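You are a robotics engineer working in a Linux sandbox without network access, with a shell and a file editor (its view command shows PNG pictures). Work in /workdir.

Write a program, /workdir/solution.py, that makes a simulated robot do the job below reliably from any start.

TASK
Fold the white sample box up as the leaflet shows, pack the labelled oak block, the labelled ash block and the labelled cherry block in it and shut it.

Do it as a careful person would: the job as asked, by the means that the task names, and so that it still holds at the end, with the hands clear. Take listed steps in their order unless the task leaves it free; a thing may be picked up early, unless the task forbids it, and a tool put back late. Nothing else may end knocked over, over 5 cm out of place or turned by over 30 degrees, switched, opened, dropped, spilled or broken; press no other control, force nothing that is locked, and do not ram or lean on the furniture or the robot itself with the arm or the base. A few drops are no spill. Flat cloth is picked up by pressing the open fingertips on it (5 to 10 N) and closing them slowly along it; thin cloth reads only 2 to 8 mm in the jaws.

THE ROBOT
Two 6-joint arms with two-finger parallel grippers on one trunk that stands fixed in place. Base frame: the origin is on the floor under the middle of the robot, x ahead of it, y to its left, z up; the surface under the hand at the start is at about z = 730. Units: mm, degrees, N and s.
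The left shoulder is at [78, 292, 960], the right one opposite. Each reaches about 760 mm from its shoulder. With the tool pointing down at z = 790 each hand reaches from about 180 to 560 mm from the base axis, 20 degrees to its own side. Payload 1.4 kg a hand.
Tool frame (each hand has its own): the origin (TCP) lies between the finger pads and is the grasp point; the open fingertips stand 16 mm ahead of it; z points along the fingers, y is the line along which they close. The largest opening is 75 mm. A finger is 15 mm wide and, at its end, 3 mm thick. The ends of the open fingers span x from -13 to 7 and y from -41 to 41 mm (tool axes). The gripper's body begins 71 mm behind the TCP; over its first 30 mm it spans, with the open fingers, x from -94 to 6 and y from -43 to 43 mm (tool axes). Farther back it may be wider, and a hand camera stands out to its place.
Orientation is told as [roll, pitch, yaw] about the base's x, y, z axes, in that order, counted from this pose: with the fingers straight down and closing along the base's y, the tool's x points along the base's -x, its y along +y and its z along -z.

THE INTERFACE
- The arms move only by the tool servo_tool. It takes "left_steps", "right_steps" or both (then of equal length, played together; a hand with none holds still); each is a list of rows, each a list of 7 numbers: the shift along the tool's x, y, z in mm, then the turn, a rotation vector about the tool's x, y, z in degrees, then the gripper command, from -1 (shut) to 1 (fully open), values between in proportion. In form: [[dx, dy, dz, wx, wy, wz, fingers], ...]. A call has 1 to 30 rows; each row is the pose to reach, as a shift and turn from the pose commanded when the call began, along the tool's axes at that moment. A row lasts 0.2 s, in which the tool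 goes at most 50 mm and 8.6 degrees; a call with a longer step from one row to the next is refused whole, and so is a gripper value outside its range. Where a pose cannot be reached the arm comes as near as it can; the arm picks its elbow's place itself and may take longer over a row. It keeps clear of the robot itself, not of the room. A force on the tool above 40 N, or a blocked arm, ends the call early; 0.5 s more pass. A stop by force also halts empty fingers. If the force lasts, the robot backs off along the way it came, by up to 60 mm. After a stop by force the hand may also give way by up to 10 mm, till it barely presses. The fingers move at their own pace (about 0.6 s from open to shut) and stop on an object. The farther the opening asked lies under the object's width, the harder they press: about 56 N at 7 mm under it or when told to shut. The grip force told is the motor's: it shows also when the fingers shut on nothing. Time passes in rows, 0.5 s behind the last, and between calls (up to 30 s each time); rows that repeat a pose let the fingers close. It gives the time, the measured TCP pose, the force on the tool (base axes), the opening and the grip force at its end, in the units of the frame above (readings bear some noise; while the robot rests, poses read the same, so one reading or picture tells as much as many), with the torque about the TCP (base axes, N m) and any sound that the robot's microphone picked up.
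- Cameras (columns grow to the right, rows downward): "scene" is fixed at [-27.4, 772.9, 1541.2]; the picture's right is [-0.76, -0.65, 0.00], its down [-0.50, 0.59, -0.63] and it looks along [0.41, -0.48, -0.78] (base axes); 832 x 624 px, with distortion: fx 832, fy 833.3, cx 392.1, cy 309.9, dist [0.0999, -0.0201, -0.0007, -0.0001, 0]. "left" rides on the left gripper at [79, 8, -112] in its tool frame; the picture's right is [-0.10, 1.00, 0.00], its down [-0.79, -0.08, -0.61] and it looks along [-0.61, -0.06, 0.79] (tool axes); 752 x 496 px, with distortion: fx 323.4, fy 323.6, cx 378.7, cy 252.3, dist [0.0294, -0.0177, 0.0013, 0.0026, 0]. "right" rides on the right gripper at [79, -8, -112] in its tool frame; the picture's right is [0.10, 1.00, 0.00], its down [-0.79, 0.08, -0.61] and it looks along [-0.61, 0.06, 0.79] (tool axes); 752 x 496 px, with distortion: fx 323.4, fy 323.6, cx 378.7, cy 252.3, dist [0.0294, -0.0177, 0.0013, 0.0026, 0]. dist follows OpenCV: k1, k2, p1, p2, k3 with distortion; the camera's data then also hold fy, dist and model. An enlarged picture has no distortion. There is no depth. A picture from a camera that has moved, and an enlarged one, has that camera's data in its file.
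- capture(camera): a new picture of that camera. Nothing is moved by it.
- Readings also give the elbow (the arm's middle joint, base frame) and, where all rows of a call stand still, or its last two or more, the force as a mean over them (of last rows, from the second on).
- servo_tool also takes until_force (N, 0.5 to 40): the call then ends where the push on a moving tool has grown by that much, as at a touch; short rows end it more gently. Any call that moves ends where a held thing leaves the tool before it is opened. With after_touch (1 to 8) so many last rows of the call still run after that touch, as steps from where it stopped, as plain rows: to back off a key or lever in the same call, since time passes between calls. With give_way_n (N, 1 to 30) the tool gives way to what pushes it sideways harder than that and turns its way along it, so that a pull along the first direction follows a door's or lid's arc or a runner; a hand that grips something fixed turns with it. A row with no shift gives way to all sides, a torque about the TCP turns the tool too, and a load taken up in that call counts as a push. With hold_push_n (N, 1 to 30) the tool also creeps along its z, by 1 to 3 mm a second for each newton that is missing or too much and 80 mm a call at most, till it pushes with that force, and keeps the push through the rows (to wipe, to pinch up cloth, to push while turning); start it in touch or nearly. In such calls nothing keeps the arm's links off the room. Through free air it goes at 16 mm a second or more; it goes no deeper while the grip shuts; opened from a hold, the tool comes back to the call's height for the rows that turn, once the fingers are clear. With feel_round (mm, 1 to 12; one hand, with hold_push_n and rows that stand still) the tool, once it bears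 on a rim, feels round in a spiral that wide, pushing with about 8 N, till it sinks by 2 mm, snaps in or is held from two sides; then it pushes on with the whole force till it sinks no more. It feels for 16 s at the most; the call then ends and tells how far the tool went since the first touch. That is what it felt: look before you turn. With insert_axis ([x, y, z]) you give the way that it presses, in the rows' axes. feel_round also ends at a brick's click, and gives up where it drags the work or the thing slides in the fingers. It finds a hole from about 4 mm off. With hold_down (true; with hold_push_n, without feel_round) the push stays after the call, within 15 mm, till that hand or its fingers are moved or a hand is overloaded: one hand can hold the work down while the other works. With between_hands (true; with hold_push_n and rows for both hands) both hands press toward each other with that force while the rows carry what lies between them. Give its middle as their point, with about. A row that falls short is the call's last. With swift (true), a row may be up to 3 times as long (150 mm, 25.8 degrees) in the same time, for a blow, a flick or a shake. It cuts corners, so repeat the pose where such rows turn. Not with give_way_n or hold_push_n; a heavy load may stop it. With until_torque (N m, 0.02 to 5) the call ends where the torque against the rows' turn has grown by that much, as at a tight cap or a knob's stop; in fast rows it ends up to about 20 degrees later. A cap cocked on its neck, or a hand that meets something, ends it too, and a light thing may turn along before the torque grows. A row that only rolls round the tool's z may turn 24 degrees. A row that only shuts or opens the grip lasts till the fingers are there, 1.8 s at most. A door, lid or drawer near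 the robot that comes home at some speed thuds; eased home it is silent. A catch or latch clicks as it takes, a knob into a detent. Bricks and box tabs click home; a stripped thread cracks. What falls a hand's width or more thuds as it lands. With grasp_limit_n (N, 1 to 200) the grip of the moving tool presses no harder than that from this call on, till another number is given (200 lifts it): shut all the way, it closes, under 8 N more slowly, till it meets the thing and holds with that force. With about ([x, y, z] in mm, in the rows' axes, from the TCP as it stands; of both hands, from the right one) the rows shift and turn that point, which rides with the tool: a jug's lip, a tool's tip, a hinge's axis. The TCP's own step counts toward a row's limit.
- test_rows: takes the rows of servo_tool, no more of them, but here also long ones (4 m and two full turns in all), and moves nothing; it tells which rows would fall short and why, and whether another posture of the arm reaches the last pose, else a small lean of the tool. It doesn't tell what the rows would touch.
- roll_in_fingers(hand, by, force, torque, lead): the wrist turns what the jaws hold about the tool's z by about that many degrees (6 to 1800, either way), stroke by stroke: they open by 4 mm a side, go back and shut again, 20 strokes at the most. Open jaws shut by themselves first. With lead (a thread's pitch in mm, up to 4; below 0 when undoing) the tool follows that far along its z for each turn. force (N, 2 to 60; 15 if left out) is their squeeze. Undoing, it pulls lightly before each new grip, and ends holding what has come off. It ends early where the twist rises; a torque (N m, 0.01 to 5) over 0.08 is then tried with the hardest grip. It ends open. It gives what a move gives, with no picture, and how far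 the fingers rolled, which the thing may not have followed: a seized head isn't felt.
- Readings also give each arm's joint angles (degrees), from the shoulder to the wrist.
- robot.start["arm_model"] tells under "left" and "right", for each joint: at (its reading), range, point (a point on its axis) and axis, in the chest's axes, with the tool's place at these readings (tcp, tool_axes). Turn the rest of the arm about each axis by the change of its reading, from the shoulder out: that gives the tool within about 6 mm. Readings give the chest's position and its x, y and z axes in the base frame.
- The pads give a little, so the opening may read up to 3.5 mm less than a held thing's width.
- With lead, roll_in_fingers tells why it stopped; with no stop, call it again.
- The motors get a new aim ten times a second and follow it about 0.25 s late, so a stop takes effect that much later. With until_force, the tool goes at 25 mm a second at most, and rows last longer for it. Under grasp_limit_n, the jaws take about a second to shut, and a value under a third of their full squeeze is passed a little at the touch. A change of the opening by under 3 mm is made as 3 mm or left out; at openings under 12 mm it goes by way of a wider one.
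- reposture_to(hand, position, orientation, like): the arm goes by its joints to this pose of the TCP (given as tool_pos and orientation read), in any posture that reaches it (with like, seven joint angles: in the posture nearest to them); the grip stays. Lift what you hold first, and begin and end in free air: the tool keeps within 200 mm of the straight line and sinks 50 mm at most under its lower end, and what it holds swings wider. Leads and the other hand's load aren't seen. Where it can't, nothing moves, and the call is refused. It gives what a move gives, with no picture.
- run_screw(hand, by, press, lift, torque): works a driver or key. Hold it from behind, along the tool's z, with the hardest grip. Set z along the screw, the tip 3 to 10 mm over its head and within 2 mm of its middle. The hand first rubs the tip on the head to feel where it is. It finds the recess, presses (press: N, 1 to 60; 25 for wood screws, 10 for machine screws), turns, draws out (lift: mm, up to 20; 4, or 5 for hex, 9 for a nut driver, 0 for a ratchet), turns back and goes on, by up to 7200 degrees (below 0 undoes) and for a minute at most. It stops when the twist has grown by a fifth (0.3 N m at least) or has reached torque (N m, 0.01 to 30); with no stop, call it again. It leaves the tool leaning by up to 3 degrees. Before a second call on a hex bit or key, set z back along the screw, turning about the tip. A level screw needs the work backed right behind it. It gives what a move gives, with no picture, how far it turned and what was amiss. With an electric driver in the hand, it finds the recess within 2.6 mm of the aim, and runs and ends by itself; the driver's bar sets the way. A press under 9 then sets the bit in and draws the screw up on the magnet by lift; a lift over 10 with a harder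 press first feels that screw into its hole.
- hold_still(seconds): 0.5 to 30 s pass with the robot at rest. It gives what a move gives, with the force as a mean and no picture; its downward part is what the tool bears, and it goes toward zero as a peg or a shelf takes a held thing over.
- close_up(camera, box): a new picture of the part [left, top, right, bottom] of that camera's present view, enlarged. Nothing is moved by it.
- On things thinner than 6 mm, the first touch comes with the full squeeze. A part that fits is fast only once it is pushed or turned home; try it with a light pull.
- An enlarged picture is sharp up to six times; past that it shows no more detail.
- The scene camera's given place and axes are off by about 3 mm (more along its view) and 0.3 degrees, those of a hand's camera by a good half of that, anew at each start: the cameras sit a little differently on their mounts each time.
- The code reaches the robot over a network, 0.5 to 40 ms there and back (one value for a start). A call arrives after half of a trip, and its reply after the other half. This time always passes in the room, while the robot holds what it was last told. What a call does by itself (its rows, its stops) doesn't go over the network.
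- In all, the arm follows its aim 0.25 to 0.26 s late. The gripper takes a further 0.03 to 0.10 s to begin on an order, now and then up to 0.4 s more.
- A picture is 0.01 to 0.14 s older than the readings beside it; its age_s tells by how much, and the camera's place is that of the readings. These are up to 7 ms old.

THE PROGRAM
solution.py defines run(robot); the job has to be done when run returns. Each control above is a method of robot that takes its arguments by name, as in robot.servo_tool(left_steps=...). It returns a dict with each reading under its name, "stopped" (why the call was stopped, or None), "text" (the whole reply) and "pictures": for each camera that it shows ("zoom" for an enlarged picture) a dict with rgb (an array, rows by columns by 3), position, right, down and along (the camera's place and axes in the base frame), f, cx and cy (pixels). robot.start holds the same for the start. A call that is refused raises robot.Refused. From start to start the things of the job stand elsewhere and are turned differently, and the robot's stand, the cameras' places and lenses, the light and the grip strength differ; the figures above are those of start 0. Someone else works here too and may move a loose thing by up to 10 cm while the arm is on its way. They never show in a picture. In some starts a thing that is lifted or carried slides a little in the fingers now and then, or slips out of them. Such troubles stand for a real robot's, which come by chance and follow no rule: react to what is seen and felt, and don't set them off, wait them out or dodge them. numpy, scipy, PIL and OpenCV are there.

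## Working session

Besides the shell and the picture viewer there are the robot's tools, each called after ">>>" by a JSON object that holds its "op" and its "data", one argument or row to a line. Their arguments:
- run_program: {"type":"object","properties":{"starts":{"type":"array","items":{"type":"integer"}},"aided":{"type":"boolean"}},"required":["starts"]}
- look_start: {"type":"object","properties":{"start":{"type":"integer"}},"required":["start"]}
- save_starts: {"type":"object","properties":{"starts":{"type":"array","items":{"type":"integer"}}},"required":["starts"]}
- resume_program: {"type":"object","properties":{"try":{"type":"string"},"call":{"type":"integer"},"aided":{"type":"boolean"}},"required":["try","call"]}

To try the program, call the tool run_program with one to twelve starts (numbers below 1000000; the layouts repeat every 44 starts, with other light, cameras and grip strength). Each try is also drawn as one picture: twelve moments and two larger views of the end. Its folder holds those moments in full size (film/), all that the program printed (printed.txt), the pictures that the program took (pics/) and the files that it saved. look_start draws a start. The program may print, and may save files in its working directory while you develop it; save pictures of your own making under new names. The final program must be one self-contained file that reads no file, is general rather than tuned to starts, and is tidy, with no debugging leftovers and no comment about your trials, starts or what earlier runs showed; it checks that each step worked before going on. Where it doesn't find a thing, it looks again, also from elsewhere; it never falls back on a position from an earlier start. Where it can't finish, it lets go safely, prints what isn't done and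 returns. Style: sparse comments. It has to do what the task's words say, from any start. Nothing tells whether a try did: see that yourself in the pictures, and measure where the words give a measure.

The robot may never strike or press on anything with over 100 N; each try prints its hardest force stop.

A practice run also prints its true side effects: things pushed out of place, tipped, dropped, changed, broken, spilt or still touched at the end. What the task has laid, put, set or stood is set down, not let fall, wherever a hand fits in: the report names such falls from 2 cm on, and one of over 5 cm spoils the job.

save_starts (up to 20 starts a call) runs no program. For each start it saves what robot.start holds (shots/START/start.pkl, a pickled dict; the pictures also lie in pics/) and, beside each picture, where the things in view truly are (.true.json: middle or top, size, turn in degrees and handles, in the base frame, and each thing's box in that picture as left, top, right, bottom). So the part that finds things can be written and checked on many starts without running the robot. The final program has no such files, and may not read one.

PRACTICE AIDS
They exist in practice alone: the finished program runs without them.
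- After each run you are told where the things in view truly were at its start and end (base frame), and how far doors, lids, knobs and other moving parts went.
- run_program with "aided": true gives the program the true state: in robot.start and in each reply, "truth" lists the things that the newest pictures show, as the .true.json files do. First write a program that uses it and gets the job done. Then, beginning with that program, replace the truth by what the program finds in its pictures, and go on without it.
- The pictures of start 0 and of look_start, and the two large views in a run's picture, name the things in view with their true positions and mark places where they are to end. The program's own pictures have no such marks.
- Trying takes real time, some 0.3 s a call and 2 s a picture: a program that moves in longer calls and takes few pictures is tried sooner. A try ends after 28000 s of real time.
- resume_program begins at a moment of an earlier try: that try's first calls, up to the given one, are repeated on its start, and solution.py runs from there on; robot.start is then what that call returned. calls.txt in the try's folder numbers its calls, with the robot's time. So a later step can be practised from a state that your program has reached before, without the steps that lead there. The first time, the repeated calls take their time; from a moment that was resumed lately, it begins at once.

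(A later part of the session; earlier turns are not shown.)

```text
truly, at the end (base frame, mm): white sample box middle [367.0, 103.0, 731.0], turned -5.0 degrees; white sample box left back ear middle [305.0, 190.0, 756.0], turned to 92.8 degrees (shut 90.0, open 0.0); white sample box back wall middle [374.0, 189.0, 756.0], turned to 90.5 degrees (shut 90.0, open 0.0); white sample box lid middle [368.0, 107.0, 776.0], turned to 92.2 degrees (shut 90.0, open 0.0); white sample box left lid wing middle [275.0, 113.0, 757.0], turned to 87.8 degrees (shut 90.0, open 0.0); white sample box left side middle [271.0, 111.0, 756.0], turned to 89.8 degrees (shut 90.0, open 0.0); white sample box right lid wing middle [460.0, 97.0, 757.0], turned to 87.8 degrees (shut 90.0, open 0.0); order board middle [525.0, -159.0, 736.0], turned -92.0 degrees; white sample box right side middle [464.0, 95.0, 756.0], turned to 89.5 degrees (shut 90.0, open 0.0); white sample box wall top middle [360.0, 20.0, 779.0], turned to 91.9 degrees (shut 90.0, open 0.0)
truly, parts that move: white sample box back wall turns from 90 (shut) to 0 (open) degrees: -0 at the start, -2.4 to 90.6 on the way, 90.5 at the end; white sample box right side turns from 90 (shut) to 0 (open) degrees: 0 at the start, 0 to 144 on the way, 89.5 at the end; white sample box front wall turns from 90 (shut) to 0 (open) degrees: -0 at the start, -0.6 to 91.7 on the way, 89.4 at the end; white sample box left side turns from 90 (shut) to 0 (open) degrees: 0 at the start, 0 to 139.9 on the way, 89.8 at the end; white sample box wall top turns from 90 (shut) to 0 (open) degrees: -0 at the start, -2 to 94.9 on the way, 91.9 at the end; white sample box right back ear turns from 90 (shut) to 0 (open) degrees: 0 at the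 start, -17.9 to 154 on the way, 90.2 at the end; white sample box right front ear turns from 90 (shut) to 0 (open) degrees: -0 at the start, -17.5 to 131.3 on the way, 89.6 at the end; white sample box left back ear turns from 90 (shut) to 0 (open) degrees: 0 at the start, -8.1 to 164.1 on the way, 92.8 at the end
The box is folded, packed and shut.
```

```bash
cd /workdir; rm -rf src_v6; cp -r src src_v6
for s in 5 16; do echo "#### $s"; grep -n "Ear back\|Ear front" -A8 runs/089_start$s/log.txt | grep "DO\|check" | cut -c1-200; sed -n '/== packing/,$p' runs/089_start$s/log.txt | grep -v "ck$\|blocks p\|glance" | cut -c1-230 | head -60; done
```

```text
#### 5
63:197 DO Ear back ear+ left [-1.0, 0.0] score 25 hold [ -60. -165.] [ 0.  0. -1.] -12.0 at [421.  73.  18.]
69-226 check p71 t381 sup 481 0.96 err [-1.9  2.4 -0.3] be+~90.7+-0.6 side+~83.0+-0.5 | side+=84 be+=90 
76:246 DO Ear front ear+ right [-1.0, 12.0] score 22 hold [-40. 170.] [ 0.  0. -1.] -12.0 at [410.  49.   0.]
82-275 check p84 t461 sup 454 0.96 err [-2.1  2.   0.2] fe+~75.4+-0.6 side+~83.4+-0.4 | side+=84 fe+=74 
84:275 DO Ear back ear- left [1.0, -12.0] score 23 hold [ -60. -165.] [-0.2  0.1 -1. ] -12.0 at [410.  49.   0.]
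90-305 check p92 t510 sup 674 0.94 err [-1.7  2.9  0.1] be-~93.1+-0.8 side-~82.6+-0.3 | side-=82 be-=93 
92:305 DO Ear front ear- left [1.0, 24.0] score 12 hold [  60. -165.] [ 0.3  0.6 -0.7] -12.0 at [410.  49.   0.]
98-335 check p100 t559 sup 672 0.94 err [-1.7  3.2  0.2] fe-~75.4+-0.6 side-~82.9+-0.3 | side-=82 fe-=73 front=0 box(412, 46, 0, 0) 
742 == packing the blocks t1216 cpu135 wall1472
742    searched 10 25 (array([405.,  75.]), -18)
742   carry left side- (0, -1, 0) 28 1.0
750    wall g 2.2 51.6 
762 check p229 t1247 sup 782 0.87 err [-1.9  3.1  0. ] side+~90.0+-0.0 side-~90.0+-0.0 |  box(411, 74, -18, 0) 
762 DO Put  right [1.0, 24.0] score 25 at [409.  77. -18.]
768 pack 0 3 oak 38 u 53 [ 0.4  0.  -0.9] [-0.1  0.  13. ]
778    touch right -2.1 -4.4
780    held 41.2 35.6
781   !! stopped in row 6 (right hand): the held thing left the tool; the commanded  
781 TROUBLE the right arm was stopped
782    peek p233 
788 check p236 t1288 sup 668 0.88 err [-2.   3.6  0. ]  |  
794 pack 0 3 oak 42 u 53 [ 0.4  0.  -0.9] [-0.1  0.  13. ]
800    touch right -0.1 -4.6
802    held 41.2 35.6
803   !! stopped in row 6 (right hand): the held thing left the tool; the commanded  
803 TROUBLE the right arm was stopped
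804    peek p240 
810 check p243 t1315 sup 663 0.89 err [-2.1  3.6  0. ]  |  
816 pack 0 3 oak 45 u 53 [ 0.4  0.  -0.9] [-0.1  0.  13. ]
824    touch right -0.5 -5.0
826    held 41.2 36.1
829    peek p247 
841 check p250 t1359 sup 749 0.84 err [-2.   2.9 -0. ]  |  
847 pack 1 2 ash 18 u -53 [ 0.7  0.  -0.7] [-7.2  0.  11.4]
857    touch right -0.1 -5.1
859    held 40.9 36.2
862    peek p254 
874 check p257 t1415 sup 739 0.85 err [-1.9  3.  -0. ]  |  
880 pack 2 1 cherry -73 u 3 [ 0.7  0.  -0.7] [17.8  0.  11.4]
880   relay -99 False
880   shift [-63.   54.5   0. ]
887    touch right -1.3 -6.4
894 check p263 t1448 sup 728 0.83 err [-1.8  3.  -0.1]  |  
900 pack 2 1 cherry -57 u 3 [ 0.7  0.  -0.7] [17.8  0.  11.4]
900   relay -99 False
900   shift [-70.8  13.3   0. ]
906    touch right -0.9 -7.3
913 check p269 t1479 sup 736 0.84 err [-1.9  3.  -0. ]  |  
919 pack 2 1 cherry -39 u 3 [ 0.7  0.  -0.7] [17.8  0.  11.4]
919   relay -99 False
919   shift [-78.5 -28.    0. ]
925    touch right 0.8 -6.5
932 check p275 t1511 sup 733 0.83 err [-1.8  2.8 -0.1]  |  
938 pack 2 1 cherry -28 u 3 [ 0.7  0.  -0.7] [17.8  0.  11.4]
938   relay -99 False
938   shift [-70.8  13.3   0. ]
943    touch right 0.8 -5.7
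950 check p281 t1542 sup 725 0.83 err [-1.8  2.9 -0. ]  |  
956 pack 2 1 cherry -10 u 3 [ 0.7  0.  -0.7] [17.8  0.  11.4]
956   relay -99 False
956   shift [-70.8  13.3   0. ]
961    touch right -0.1 -5.8
968 check p287 t1572 sup 726 0.83 err [-1.7  3.  -0. ]  |  
974 pack 2 1 cherry 46 u 3 [ 0.4  0.  -0.9] [-0.1  0.  13. ]
983    touch right 0.8 -5.0
985    held 41.2 35.7
989    peek p291 
999 check p294 t1624 sup 726 0.84 err [-2.   3.1 -0. ]  |  
#### 16
73:239 DO Ear back ear+ left [-1.0, -12.0] score 15 hold [ -60. -165.] [ 0.4  0.  -0.9] -12.0 at [461. 119.  35.]
79-270 check p82 t477 sup 415 0.87 err [-8.5  7.7  1. ] be+~80.3+-0.7 side+~82.7+-0.5 | side+=83 be+=79 box(466, 111, 36, 0) 
86:289 DO Ear front ear+ right [-1.0, 24.0] score 19 hold [ 40. 170.] [ 0.  0. -1.] -12.0 at [399.  24.   9.]
92-320 check p95 t560 sup 465 0.86 err [-7.5  6.3  0.1] fe+~74.0+-0.7 side+~82.4+-0.6 | side+=84 fe+=73 
99:338 DO Ear back ear- left [1.0, -12.0] score 23 hold [  60. -165.] [ 0.  0. -1.] -12.0 at [395.  51.   1.]
105-367 check p108 t638 sup 632 0.94 err [-6.9  5.   0.8] be-~92.6+-0.9 side-~84.6+-0.3 | side-=82 be-=92 
107:367 DO Ear front ear- left [1.0, 24.0] score 10 hold [  60. -165.] [ 0.3  0.6 -0.7] -12.0 at [395.  51.   1.]
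113-397 check p116 t686 sup 616 0.93 err [-6.4  5.3  1. ] fe-~75.9+-1.0 side-~84.7+-0.4 | side-=82 fe-=74 
842 == packing the blocks t1352 cpu239 wall1840
842    searched 34 19 (array([405., 100.]), -18)
842   carry left side- (0, 1, 0) 27 1.0
850    wall g 2.2 55.6 
860 check p259 t1380 sup 619 0.78 err [-9.6  5.8  0.5] side+~87.0+-0.0 side-~93.0+-0.0 |  box(414, 98, -18, 0) 
860 DO Put  right [1.0, 24.0] score 19 at [404. 104. -18.]
866 pack 0 3 oak 35 u 53 [ 0.6  0.  -0.8] [-3.7  0.  12.6]
876    touch right 0.3 -2.9
878    held 41.0 37.1
883    peek p263 
896 check p266 t1439 sup 703 0.81 err [-9.2  5.7  0.3]  |  
902 pack 1 2 ash 28 u -53 [ 0.4  0.  -0.9] [-0.1  0.  13. ]
910    touch right -0.6 -3.5
912    held 41.0 33.7
915    peek p270 
927 check p273 t1488 sup 735 0.82 err [-9.3  5.3  0.5]  |  
933 pack 2 1 cherry -62 u 1 [ 0.6  0.  -0.8] [21.3  0.  12.6]
933   relay -99 False
933   shift [-71.3 -10.2   0. ]
938    touch right -2.5 -6.1
945 check p279 t1519 sup 694 0.81 err [-9.2  5.6  0.5]  |  
951 pack 2 1 cherry -53 u 1 [ 0.6  0.  -0.8] [21.3  0.  12.6]
951   relay -99 False
951   shift [-71.3 -10.2   0. ]
958    touch right 0.4 -5.7
965 check p285 t1551 sup 687 0.81 err [-9.3  5.8  0.5]  |  
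971 pack 2 1 cherry -40 u 1 [ 0.6  0.  -0.8] [21.3  0.  12.6]
971   relay -99 False
971   shift [-71.3 -10.2   0. ]
977    touch right 0.3 -5.4
984 check p291 t1583 sup 686 0.81 err [-9.3  5.8  0.5]  |  
990 pack 2 1 cherry 37 u 1 [ 0.4  0.  -0.9] [-0.1  0.  13. ]
1000    touch right 2.1 -3.2
1002    held 41.0 36.9
1007    peek p295 
1019 check p298 t1637 sup 710 0.81 err [-9.2  5.5  0.4]  |  
1022 == shutting the lid t1640 cpu253 wall2117
1022 DO Lift  left [-1.0, 8.0] score 3 hold [ 55.  -83.2] [ 0.  0. -1.] -5.0 at [405. 104. -18.]
1038    wing g 2.6 17.8 
1040    up g 2.6 16.3 p304 back=26 inner=92 wing-=78 lid=61 be+=82 box(403, 88, -13, 5)
1050 check p307 t1689 sup 681 0.78 err [-8.8  5.3  0.9] back~6.6+-0.7 lid~25.9+-0.9 | top=87 back=6 wing-=60 lid=27 be+=79 box(412, 92, -18, 0) 
1050 DO Push  left [-1.0, -12.0] score 19 hold [ 55.  -83.2] [ 0.3  0.  -1. ] -5.0 hold [ 45.  -69.4] [-0.3  0.6 -0.8] -1.0 at [403.  97. -17.]
1064    124 g 73.9 0.1 p312 inner=94 lid=109 box(411, 88, -19, 0)
1073    squeezed g 73.9 0.1 p313 lid=62 box(412, 85, -19, 0)
1075    154 g 73.9 0.0 p314 
1077    loose g 73.9 0.0 p315 
1083    propped g 73.9 0.2 p316 
1085    entered g 73.9 0.0 p317 
1087    lag -26.0
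1088    lag -32.0
1089    lag -37.3
1090    lag -42.7
1092    pressed g 74.2 0.7 p318  box(408, 87, -19, 0)
1099 check p321 t1771 sup 96 0.17 err [  3.2 -22.8   2.5] back~65.4+-1.7 lid~81.9+-2.0 | back=4 wing-=56 lid=45 tuck=88 box(406, 119, -18, 0) BAD back:65/4 lid:82/45 be+:90/78 wing+:88/59 wing-:88/56
1105 check p324 t1782 sup 1031 0.69 err [-8.9  5.4  1.1] back~6.0+-0.5 lid~41.9+-0.6 |  BAD be+:90/78 wing+:88/59 wing-:88/56
1111 check p327 t1792 sup 831 0.82 err [-8.4  6.5  0.9] wing+~59.6+-1.6 wing-~57.0+-0.5 tuck~88.7+-0.7 |  
1111 DO Push  left [-1.0, 0.0] score 11 hold [ 55.  -83.2] [ 0.3  0.  -1. ] -5.0 hold [ 45.  -69.4] [-0.3  0.6 -0.8] -1.0 at [398. 125. -17.]
1126    124 g 73.9 0.2 p332 back=8 lid=62 tuck=94
1135    squeezed g 73.9 0.1 p333 top=85 box(405, 117, -18, 0)
1137    154 g 73.9 0.1 p334 
```

View /workdir/runs/089_start10/film.png

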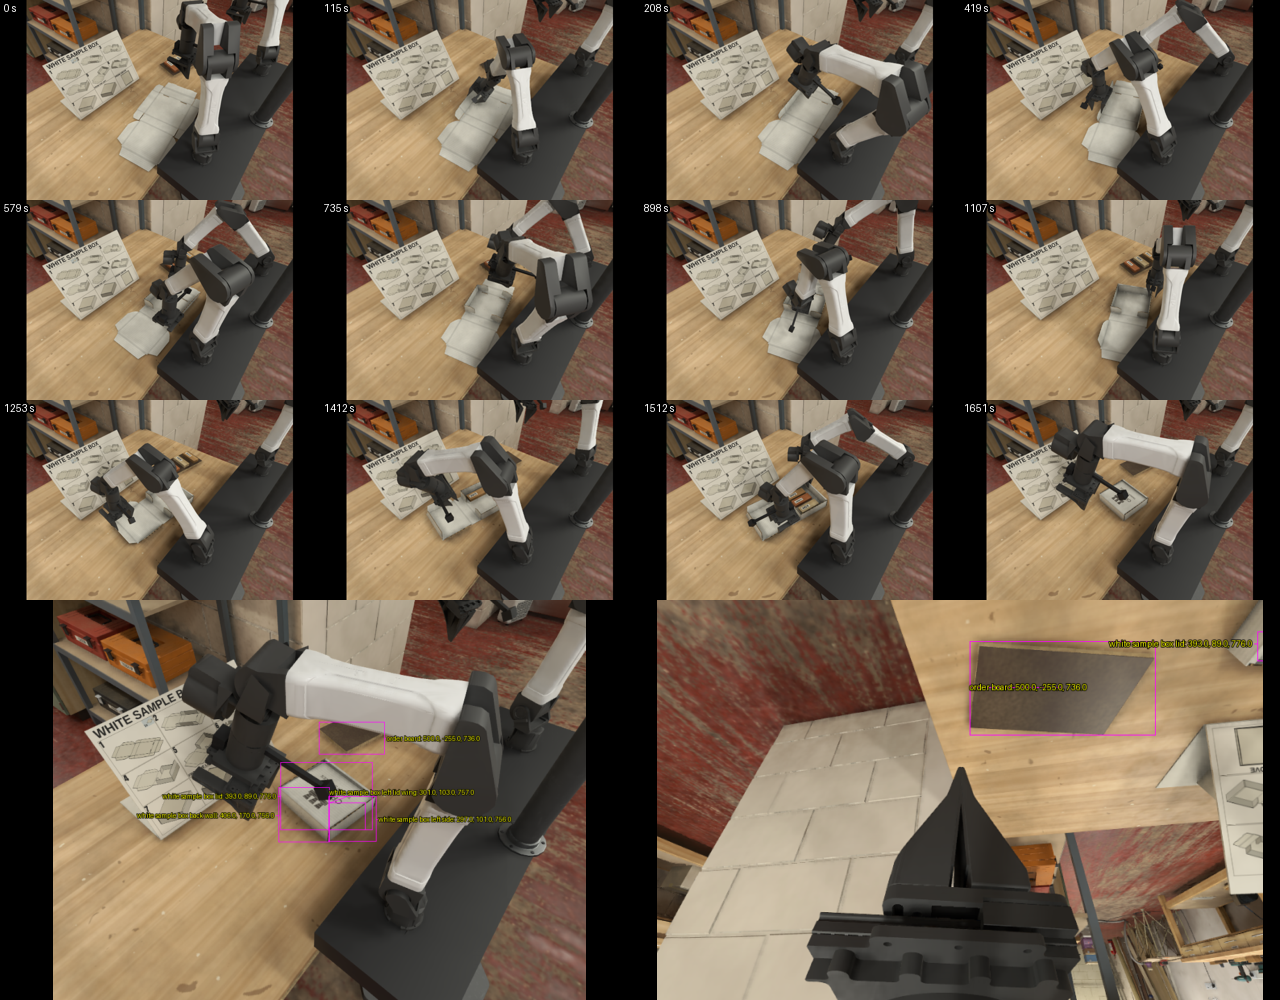

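```bash
cd /workdir; s=5; sed -n '/== shutting/,$p' runs/089_start$s/log.txt | grep -v "ck$\|blocks p\|lag" | cut -c1-230 | head -24;  for s in 8 41; do echo "#### $s"; sed -n '/== shutting/,$p' runs/089_start$s/log.txt | grep -v "ck$\|blocks p" | cut -c1-250 | head -34; done; grep -h "DO Lift" -A5 runs/089_start*/log.txt | grep "DO\| up " | cut -c1-170
```

```text
1002 == shutting the lid t1629 cpu160 wall1798
1002 DO Lift  left [-1.0, 8.0] score 13 hold [ 55.  -83.2] [ 0.  0. -1.] -5.0 at [409.  77. -18.]
1008   glance p297 [-1.2 -0.3  0.4] sup 65 0.91
1014   glance p299 [-1.4 -1.1 -0.4] sup 127 0.93
1018    wing g 2.5 17.5 
1020    up g 2.8 14.8 p300 back=25 inner=90 wing-=78 lid=63 be+=82 box(401, 68, -13, 5)
1030 check p303 t1674 sup 753 0.81 err [-2.4  2.9  0.2] back~4.6+-0.7 lid~28.2+-0.9 | top=88 back=5 wing-=58 lid=28 box(410, 74, -17, 0) 
1030 DO Push  left [-1.0, -24.0] score 23 hold [ 55.  -83.2] [ 0.3  0.  -1. ] -5.0 hold [ 45.  -69.4] [-0.3  0.6 -0.8] -1.0 at [408.  77. -17.]
1035   glance p305 [ 0.2 -0.9  0. ] sup 67 0.92
1041   glance p307 [-0.9  1.6  0.2] sup 54 0.80
1044    124 g 74.1 0.2 p308 inner=93 lid=110
1053    squeezed g 74.7 3.5 p309 lid=114 tuck=99
1055    154 g 74.4 2.8 p310 wing-=8 lid=128 tuck=102 wing+=8 be+=88 box(414, 71, -20, 0)
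1057    loose g 74.1 0.6 p311 wing-=27 wing+=26 box(413, 75, -21, 0)
1062    propped g 74.1 1.1 p312 
1064    entered g 74.1 0.1 p313 side-=92 wing-=41 lid=126 box(417, 70, -22, 0)
1066   !! stopped in row 3 (left hand): the force on the tool passed its limit at 43  
1066 TROUBLE the left arm was stopped
1067    peek p314  box(421, 65, -22, 0)
1081 check p317 t1748 sup 436 0.58 err [-1.   2.9  0.8] back~5.2+-1.1 lid~78.7+-0.9 | back=8 wing-=38 lid=75 BAD tuck:92/101 wing+:88/26 wing-:88/38
1087 check p320 t1758 sup 947 0.60 err [-1.   3.3  0.8] back~3.3+-0.7 lid~80.3+-0.6 |  BAD lid:80/75 tuck:92/101 wing+:88/26 wing-:88/38
1093 check p323 t1767 sup 713 0.84 err [-0.4  3.   0.5] wing+~27.9+-0.9 wing-~39.4+-0.8 tuck~102.6+-0.8 |  
1093 DO Push  left [-1.0, 0.0] score 11 hold [ 55.  -83.2] [ 0.  0. -1.] -5.0 hold [ 45.  -69.4] [-0.3  0.6 -0.8] -1.0 at [422.  69. -23.]
1098   glance p325 [-0.8 -1.3  0.1] sup 73 0.90
#### 8
979 == shutting the lid t1656 cpu130 wall1827
979 DO Lift  left [1.0, 8.0] score 14 hold [ 55.  -83.2] [ 0.7 -0.  -0.7] -5.0 at [359. 152. -17.]
985   glance p277 [-4.5 -3.6  0.2] sup 57 0.75
994    wing g 2.6 16.6 
996    up g 2.6 13.7 p280 back=81 lid=4 wing+=82 box(357, 175, -17, 0)
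1006 check p283 t1704 sup 285 0.40 err [38.8 -5.2 -1.2] back~27.9+-2.2 lid~2.4+-2.8 | back=30 lid=-1 wing+=59 box(319, 110, -2, 0) BAD be+:-6/91 wing+:104/59 be-:114/94 wing-:-0/56
1012 check p286 t1725 sup 286 0.22 err [ 25.2   2.6 -10.1] back~0.1+-1.2 lid~55.1+-1.5 |  BAD back:0/30 lid:55/-1 be+:96/91 be-:-68/94 wing-:11/56
1018 check p289 t1743 sup 520 0.42 err [ 40.  -11.7  -1.6] back~24.3+-1.5 lid~4.9+-1.9 |  BAD back:24/30 lid:5/-1 tuck:107/101 wing+:106/59 wing-:-11/56
1024 check p292 t1769 sup 444 0.45 err [ 38.4 -10.4  -0.9] back~28.9+-1.9 lid~-0.2+-2.5 |  BAD be+:4/91 wing+:102/59 be-:86/94 wing-:5/56
1027    peek p293 
1027 END t1786 cpu178 wall2003 mem416
#### 41
946 == shutting the lid t1560 cpu137 wall1696
946 DO Lift  left [-1.0, 8.0] score 13 hold [ 55.  -83.2] [ 0.  0. -1.] -5.0 at [419.  78. -18.]
951   glance p278 [-0.5 -3.3 -0. ] sup 68 0.91
957   glance p280 [1. 4. 0.] sup 124 0.96
962    wing g 2.7 17.8 
964    up g 2.7 15.9 p281 back=76 wing-=80 inner=87 lid=3 box(421, 81, -14, 1)
974 check p284 t1609 sup 660 0.78 err [-5.8 -7.7 -0.8] back~29.5+-0.9 lid~-1.9+-1.2 | back=29 wing-=55 top=92 lid=-1 box(424, 82, -16, 0) 
974 DO Push  left [-1.0, -24.0] score 23 hold [ 55.  -83.2] [ 0.3  0.  -1. ] -5.0 hold [ 45.  -69.4] [ 0.   0.6 -0.8] -1.0 at [418.  74. -17.]
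979   glance p286 [ 0.2 -3.9 -0.2] sup 67 0.92
985   glance p288 [ 0.4  0.7 -0. ] sup 40 0.95
988    124 g 74.1 0.1 p289 back=91 inner=89 lid=33
997    squeezed g 74.5 3.5 p290 wing-=108 top=90 lid=37 wing+=78 box(419, 81, -15, 1)
999    154 g 74.5 3.3 p291 wing-=125 lid=42 wing+=81 box(435, 68, -24, 0)
1001    loose g 74.5 2.4 p292 wing-=107 lid=56 wing+=87 box(409, 70, -25, 0)
1007    propped g 74.5 1.8 p293 wing-=98 lid=58 tuck=109 box(412, 76, -18, 0)
1009    entered g 73.7 0.1 p294 wing-=88 lid=75 box(408, 79, -10, 0)
1011    lag 17.5
1013    pressed g 73.7 0.1 p295 tuck=102 box(409, 76, -10, 0)
1020 check p298 t1686 sup 315 0.55 err [ 3.5 -9.4 -1.4] back~89.9+-1.2 lid~75.4+-1.1 |  BAD tuck:92/102
1026 check p301 t1698 sup 625 0.50 err [ 5.2 -9.9 -1.4] back~92.8+-0.8 lid~73.1+-0.7 |  BAD tuck:92/102
1032 check p304 t1709 sup 530 0.42 err [  9.  -10.9  -1.4] back~89.4+-0.9 lid~75.0+-0.7 |  BAD tuck:92/102
1038 check p307 t1724 sup 517 0.44 err [ 10.7 -11.2  -1.4] back~88.9+-1.0 lid~75.5+-0.8 |  BAD tuck:92/102
1041    peek p308 
1041 END t1737 cpu162 wall1916 mem495
904 DO Lift  left [-1.0, 8.0] score 13 hold [ 55.  -83.2] [ 0.  0. -1.] -5.0 at [389.  77. -18.]
922    up g 2.6 13.5 p261 back=79 wing-=81 lid=2 box(390, 84, -15, 1)
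1081 DO Lift  left [1.0, 8.0] score 17 hold [  0.  -83.2] [ 0.7  0.  -0.7] -5.0 at [391. 172.  -9.]
1097    up g 2.5 15.4 p320 top=78 inner=102 lid=4 wing+=82 be+=89
1022 DO Lift  left [-1.0, 8.0] score 3 hold [ 55.  -83.2] [ 0.  0. -1.] -5.0 at [405. 104. -18.]
1040    up g 2.6 16.3 p304 back=26 inner=92 wing-=78 lid=61 be+=82 box(403, 88, -13, 5)
995 DO Lift  left [-1.0, 16.0] score 18 hold [ 55.  -83.2] [ 0.  0. -1.] -5.0 at [374. 101. -10.]
1013    up g 2.7 14.1 p290 top=77 inner=104 back=65 lid=20 wing-=73 box(382, 98, -8, 1)
994 DO Lift  left [-1.0, 8.0] score 5 hold [ 55.  -83.2] [ 0.  0. -1.] -5.0 at [410. 100. -18.]
1010    up g 2.8 14.4 p292 wing-=80 back=50 top=80 lid=38 inner=100 box(408, 94, -15, 2)
995 DO Lift  left [-1.0, 8.0] score 7 hold [ 55.  -83.2] [ 0.  0. -1.] -5.0 at [392.  97. -17.]
1013    up g 2.8 13.3 p291 inner=101 back=78 wing-=82 lid=4 box(377, 111, -13, 1)
1055 DO Lift  left [1.0, 8.0] score 12 hold [  0.  -83.2] [ 0.5 -0.  -0.9] -5.0 at [372. 127. -17.]
1075    up g 2.7 14.4 p307 back=78 lid=4 wing+=82 box(372, 131, -16, 1)
955 DO Lift  left [1.0, 8.0] score 18 hold [  0.  -83.2] [ 0.5 -0.  -0.9] -5.0 at [362. 105. -10.]
974    up g 2.6 15.0 p282 back=81 lid=2 wing+=82 box(362, 110, -9, 1)
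946 DO Lift  left [-1.0, 8.0] score 13 hold [ 55.  -83.2] [ 0.  0. -1.] -5.0 at [419.  78. -18.]
964    up g 2.7 15.9 p281 back=76 wing-=80 inner=87 lid=3 box(421, 81, -14, 1)
1002 DO Lift  left [-1.0, 8.0] score 13 hold [ 55.  -83.2] [ 0.  0. -1.] -5.0 at [409.  77. -18.]
1020    up g 2.8 14.8 p300 back=25 inner=90 wing-=78 lid=63 be+=82 box(401, 68, -13, 5)
979 DO Lift  left [1.0, 8.0] score 14 hold [ 55.  -83.2] [ 0.7 -0.  -0.7] -5.0 at [359. 152. -17.]
996    up g 2.6 13.7 p280 back=81 lid=4 wing+=82 box(357, 175, -17, 0)
```

```bash
cd /workdir; wc -l src/*.py; cat tools/mk.sh
```

```text
   195 src/cell.py
   359 src/core.py
    84 src/dbg.py
    94 src/dev0.py
    39 src/dev1.py
    91 src/find.py
   555 src/fold.py
   258 src/lid.py
    24 src/main.py
    80 src/model.py
   212 src/pack.py
   369 src/place.py
   187 src/plan.py
   327 src/see.py
  2874 total
#!/bin/bash
# mk.sh ['python lines appended']  : dev build;   mk.sh final : final build (lines ending #D dropped, #F kept)
cd /workdir; F="src/core.py src/model.py src/plan.py src/see.py src/find.py src/cell.py src/place.py src/fold.py src/pack.py src/lid.py src/main.py"
if [ "$1" = final ]; then cat $F | grep -v '#D$' | sed 's/  #F$//' > solution.py
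else (cat $F | grep -v '#F$'; cat src/dbg.py; echo "$1") > solution.py; fi
python3 -m py_compile solution.py
```

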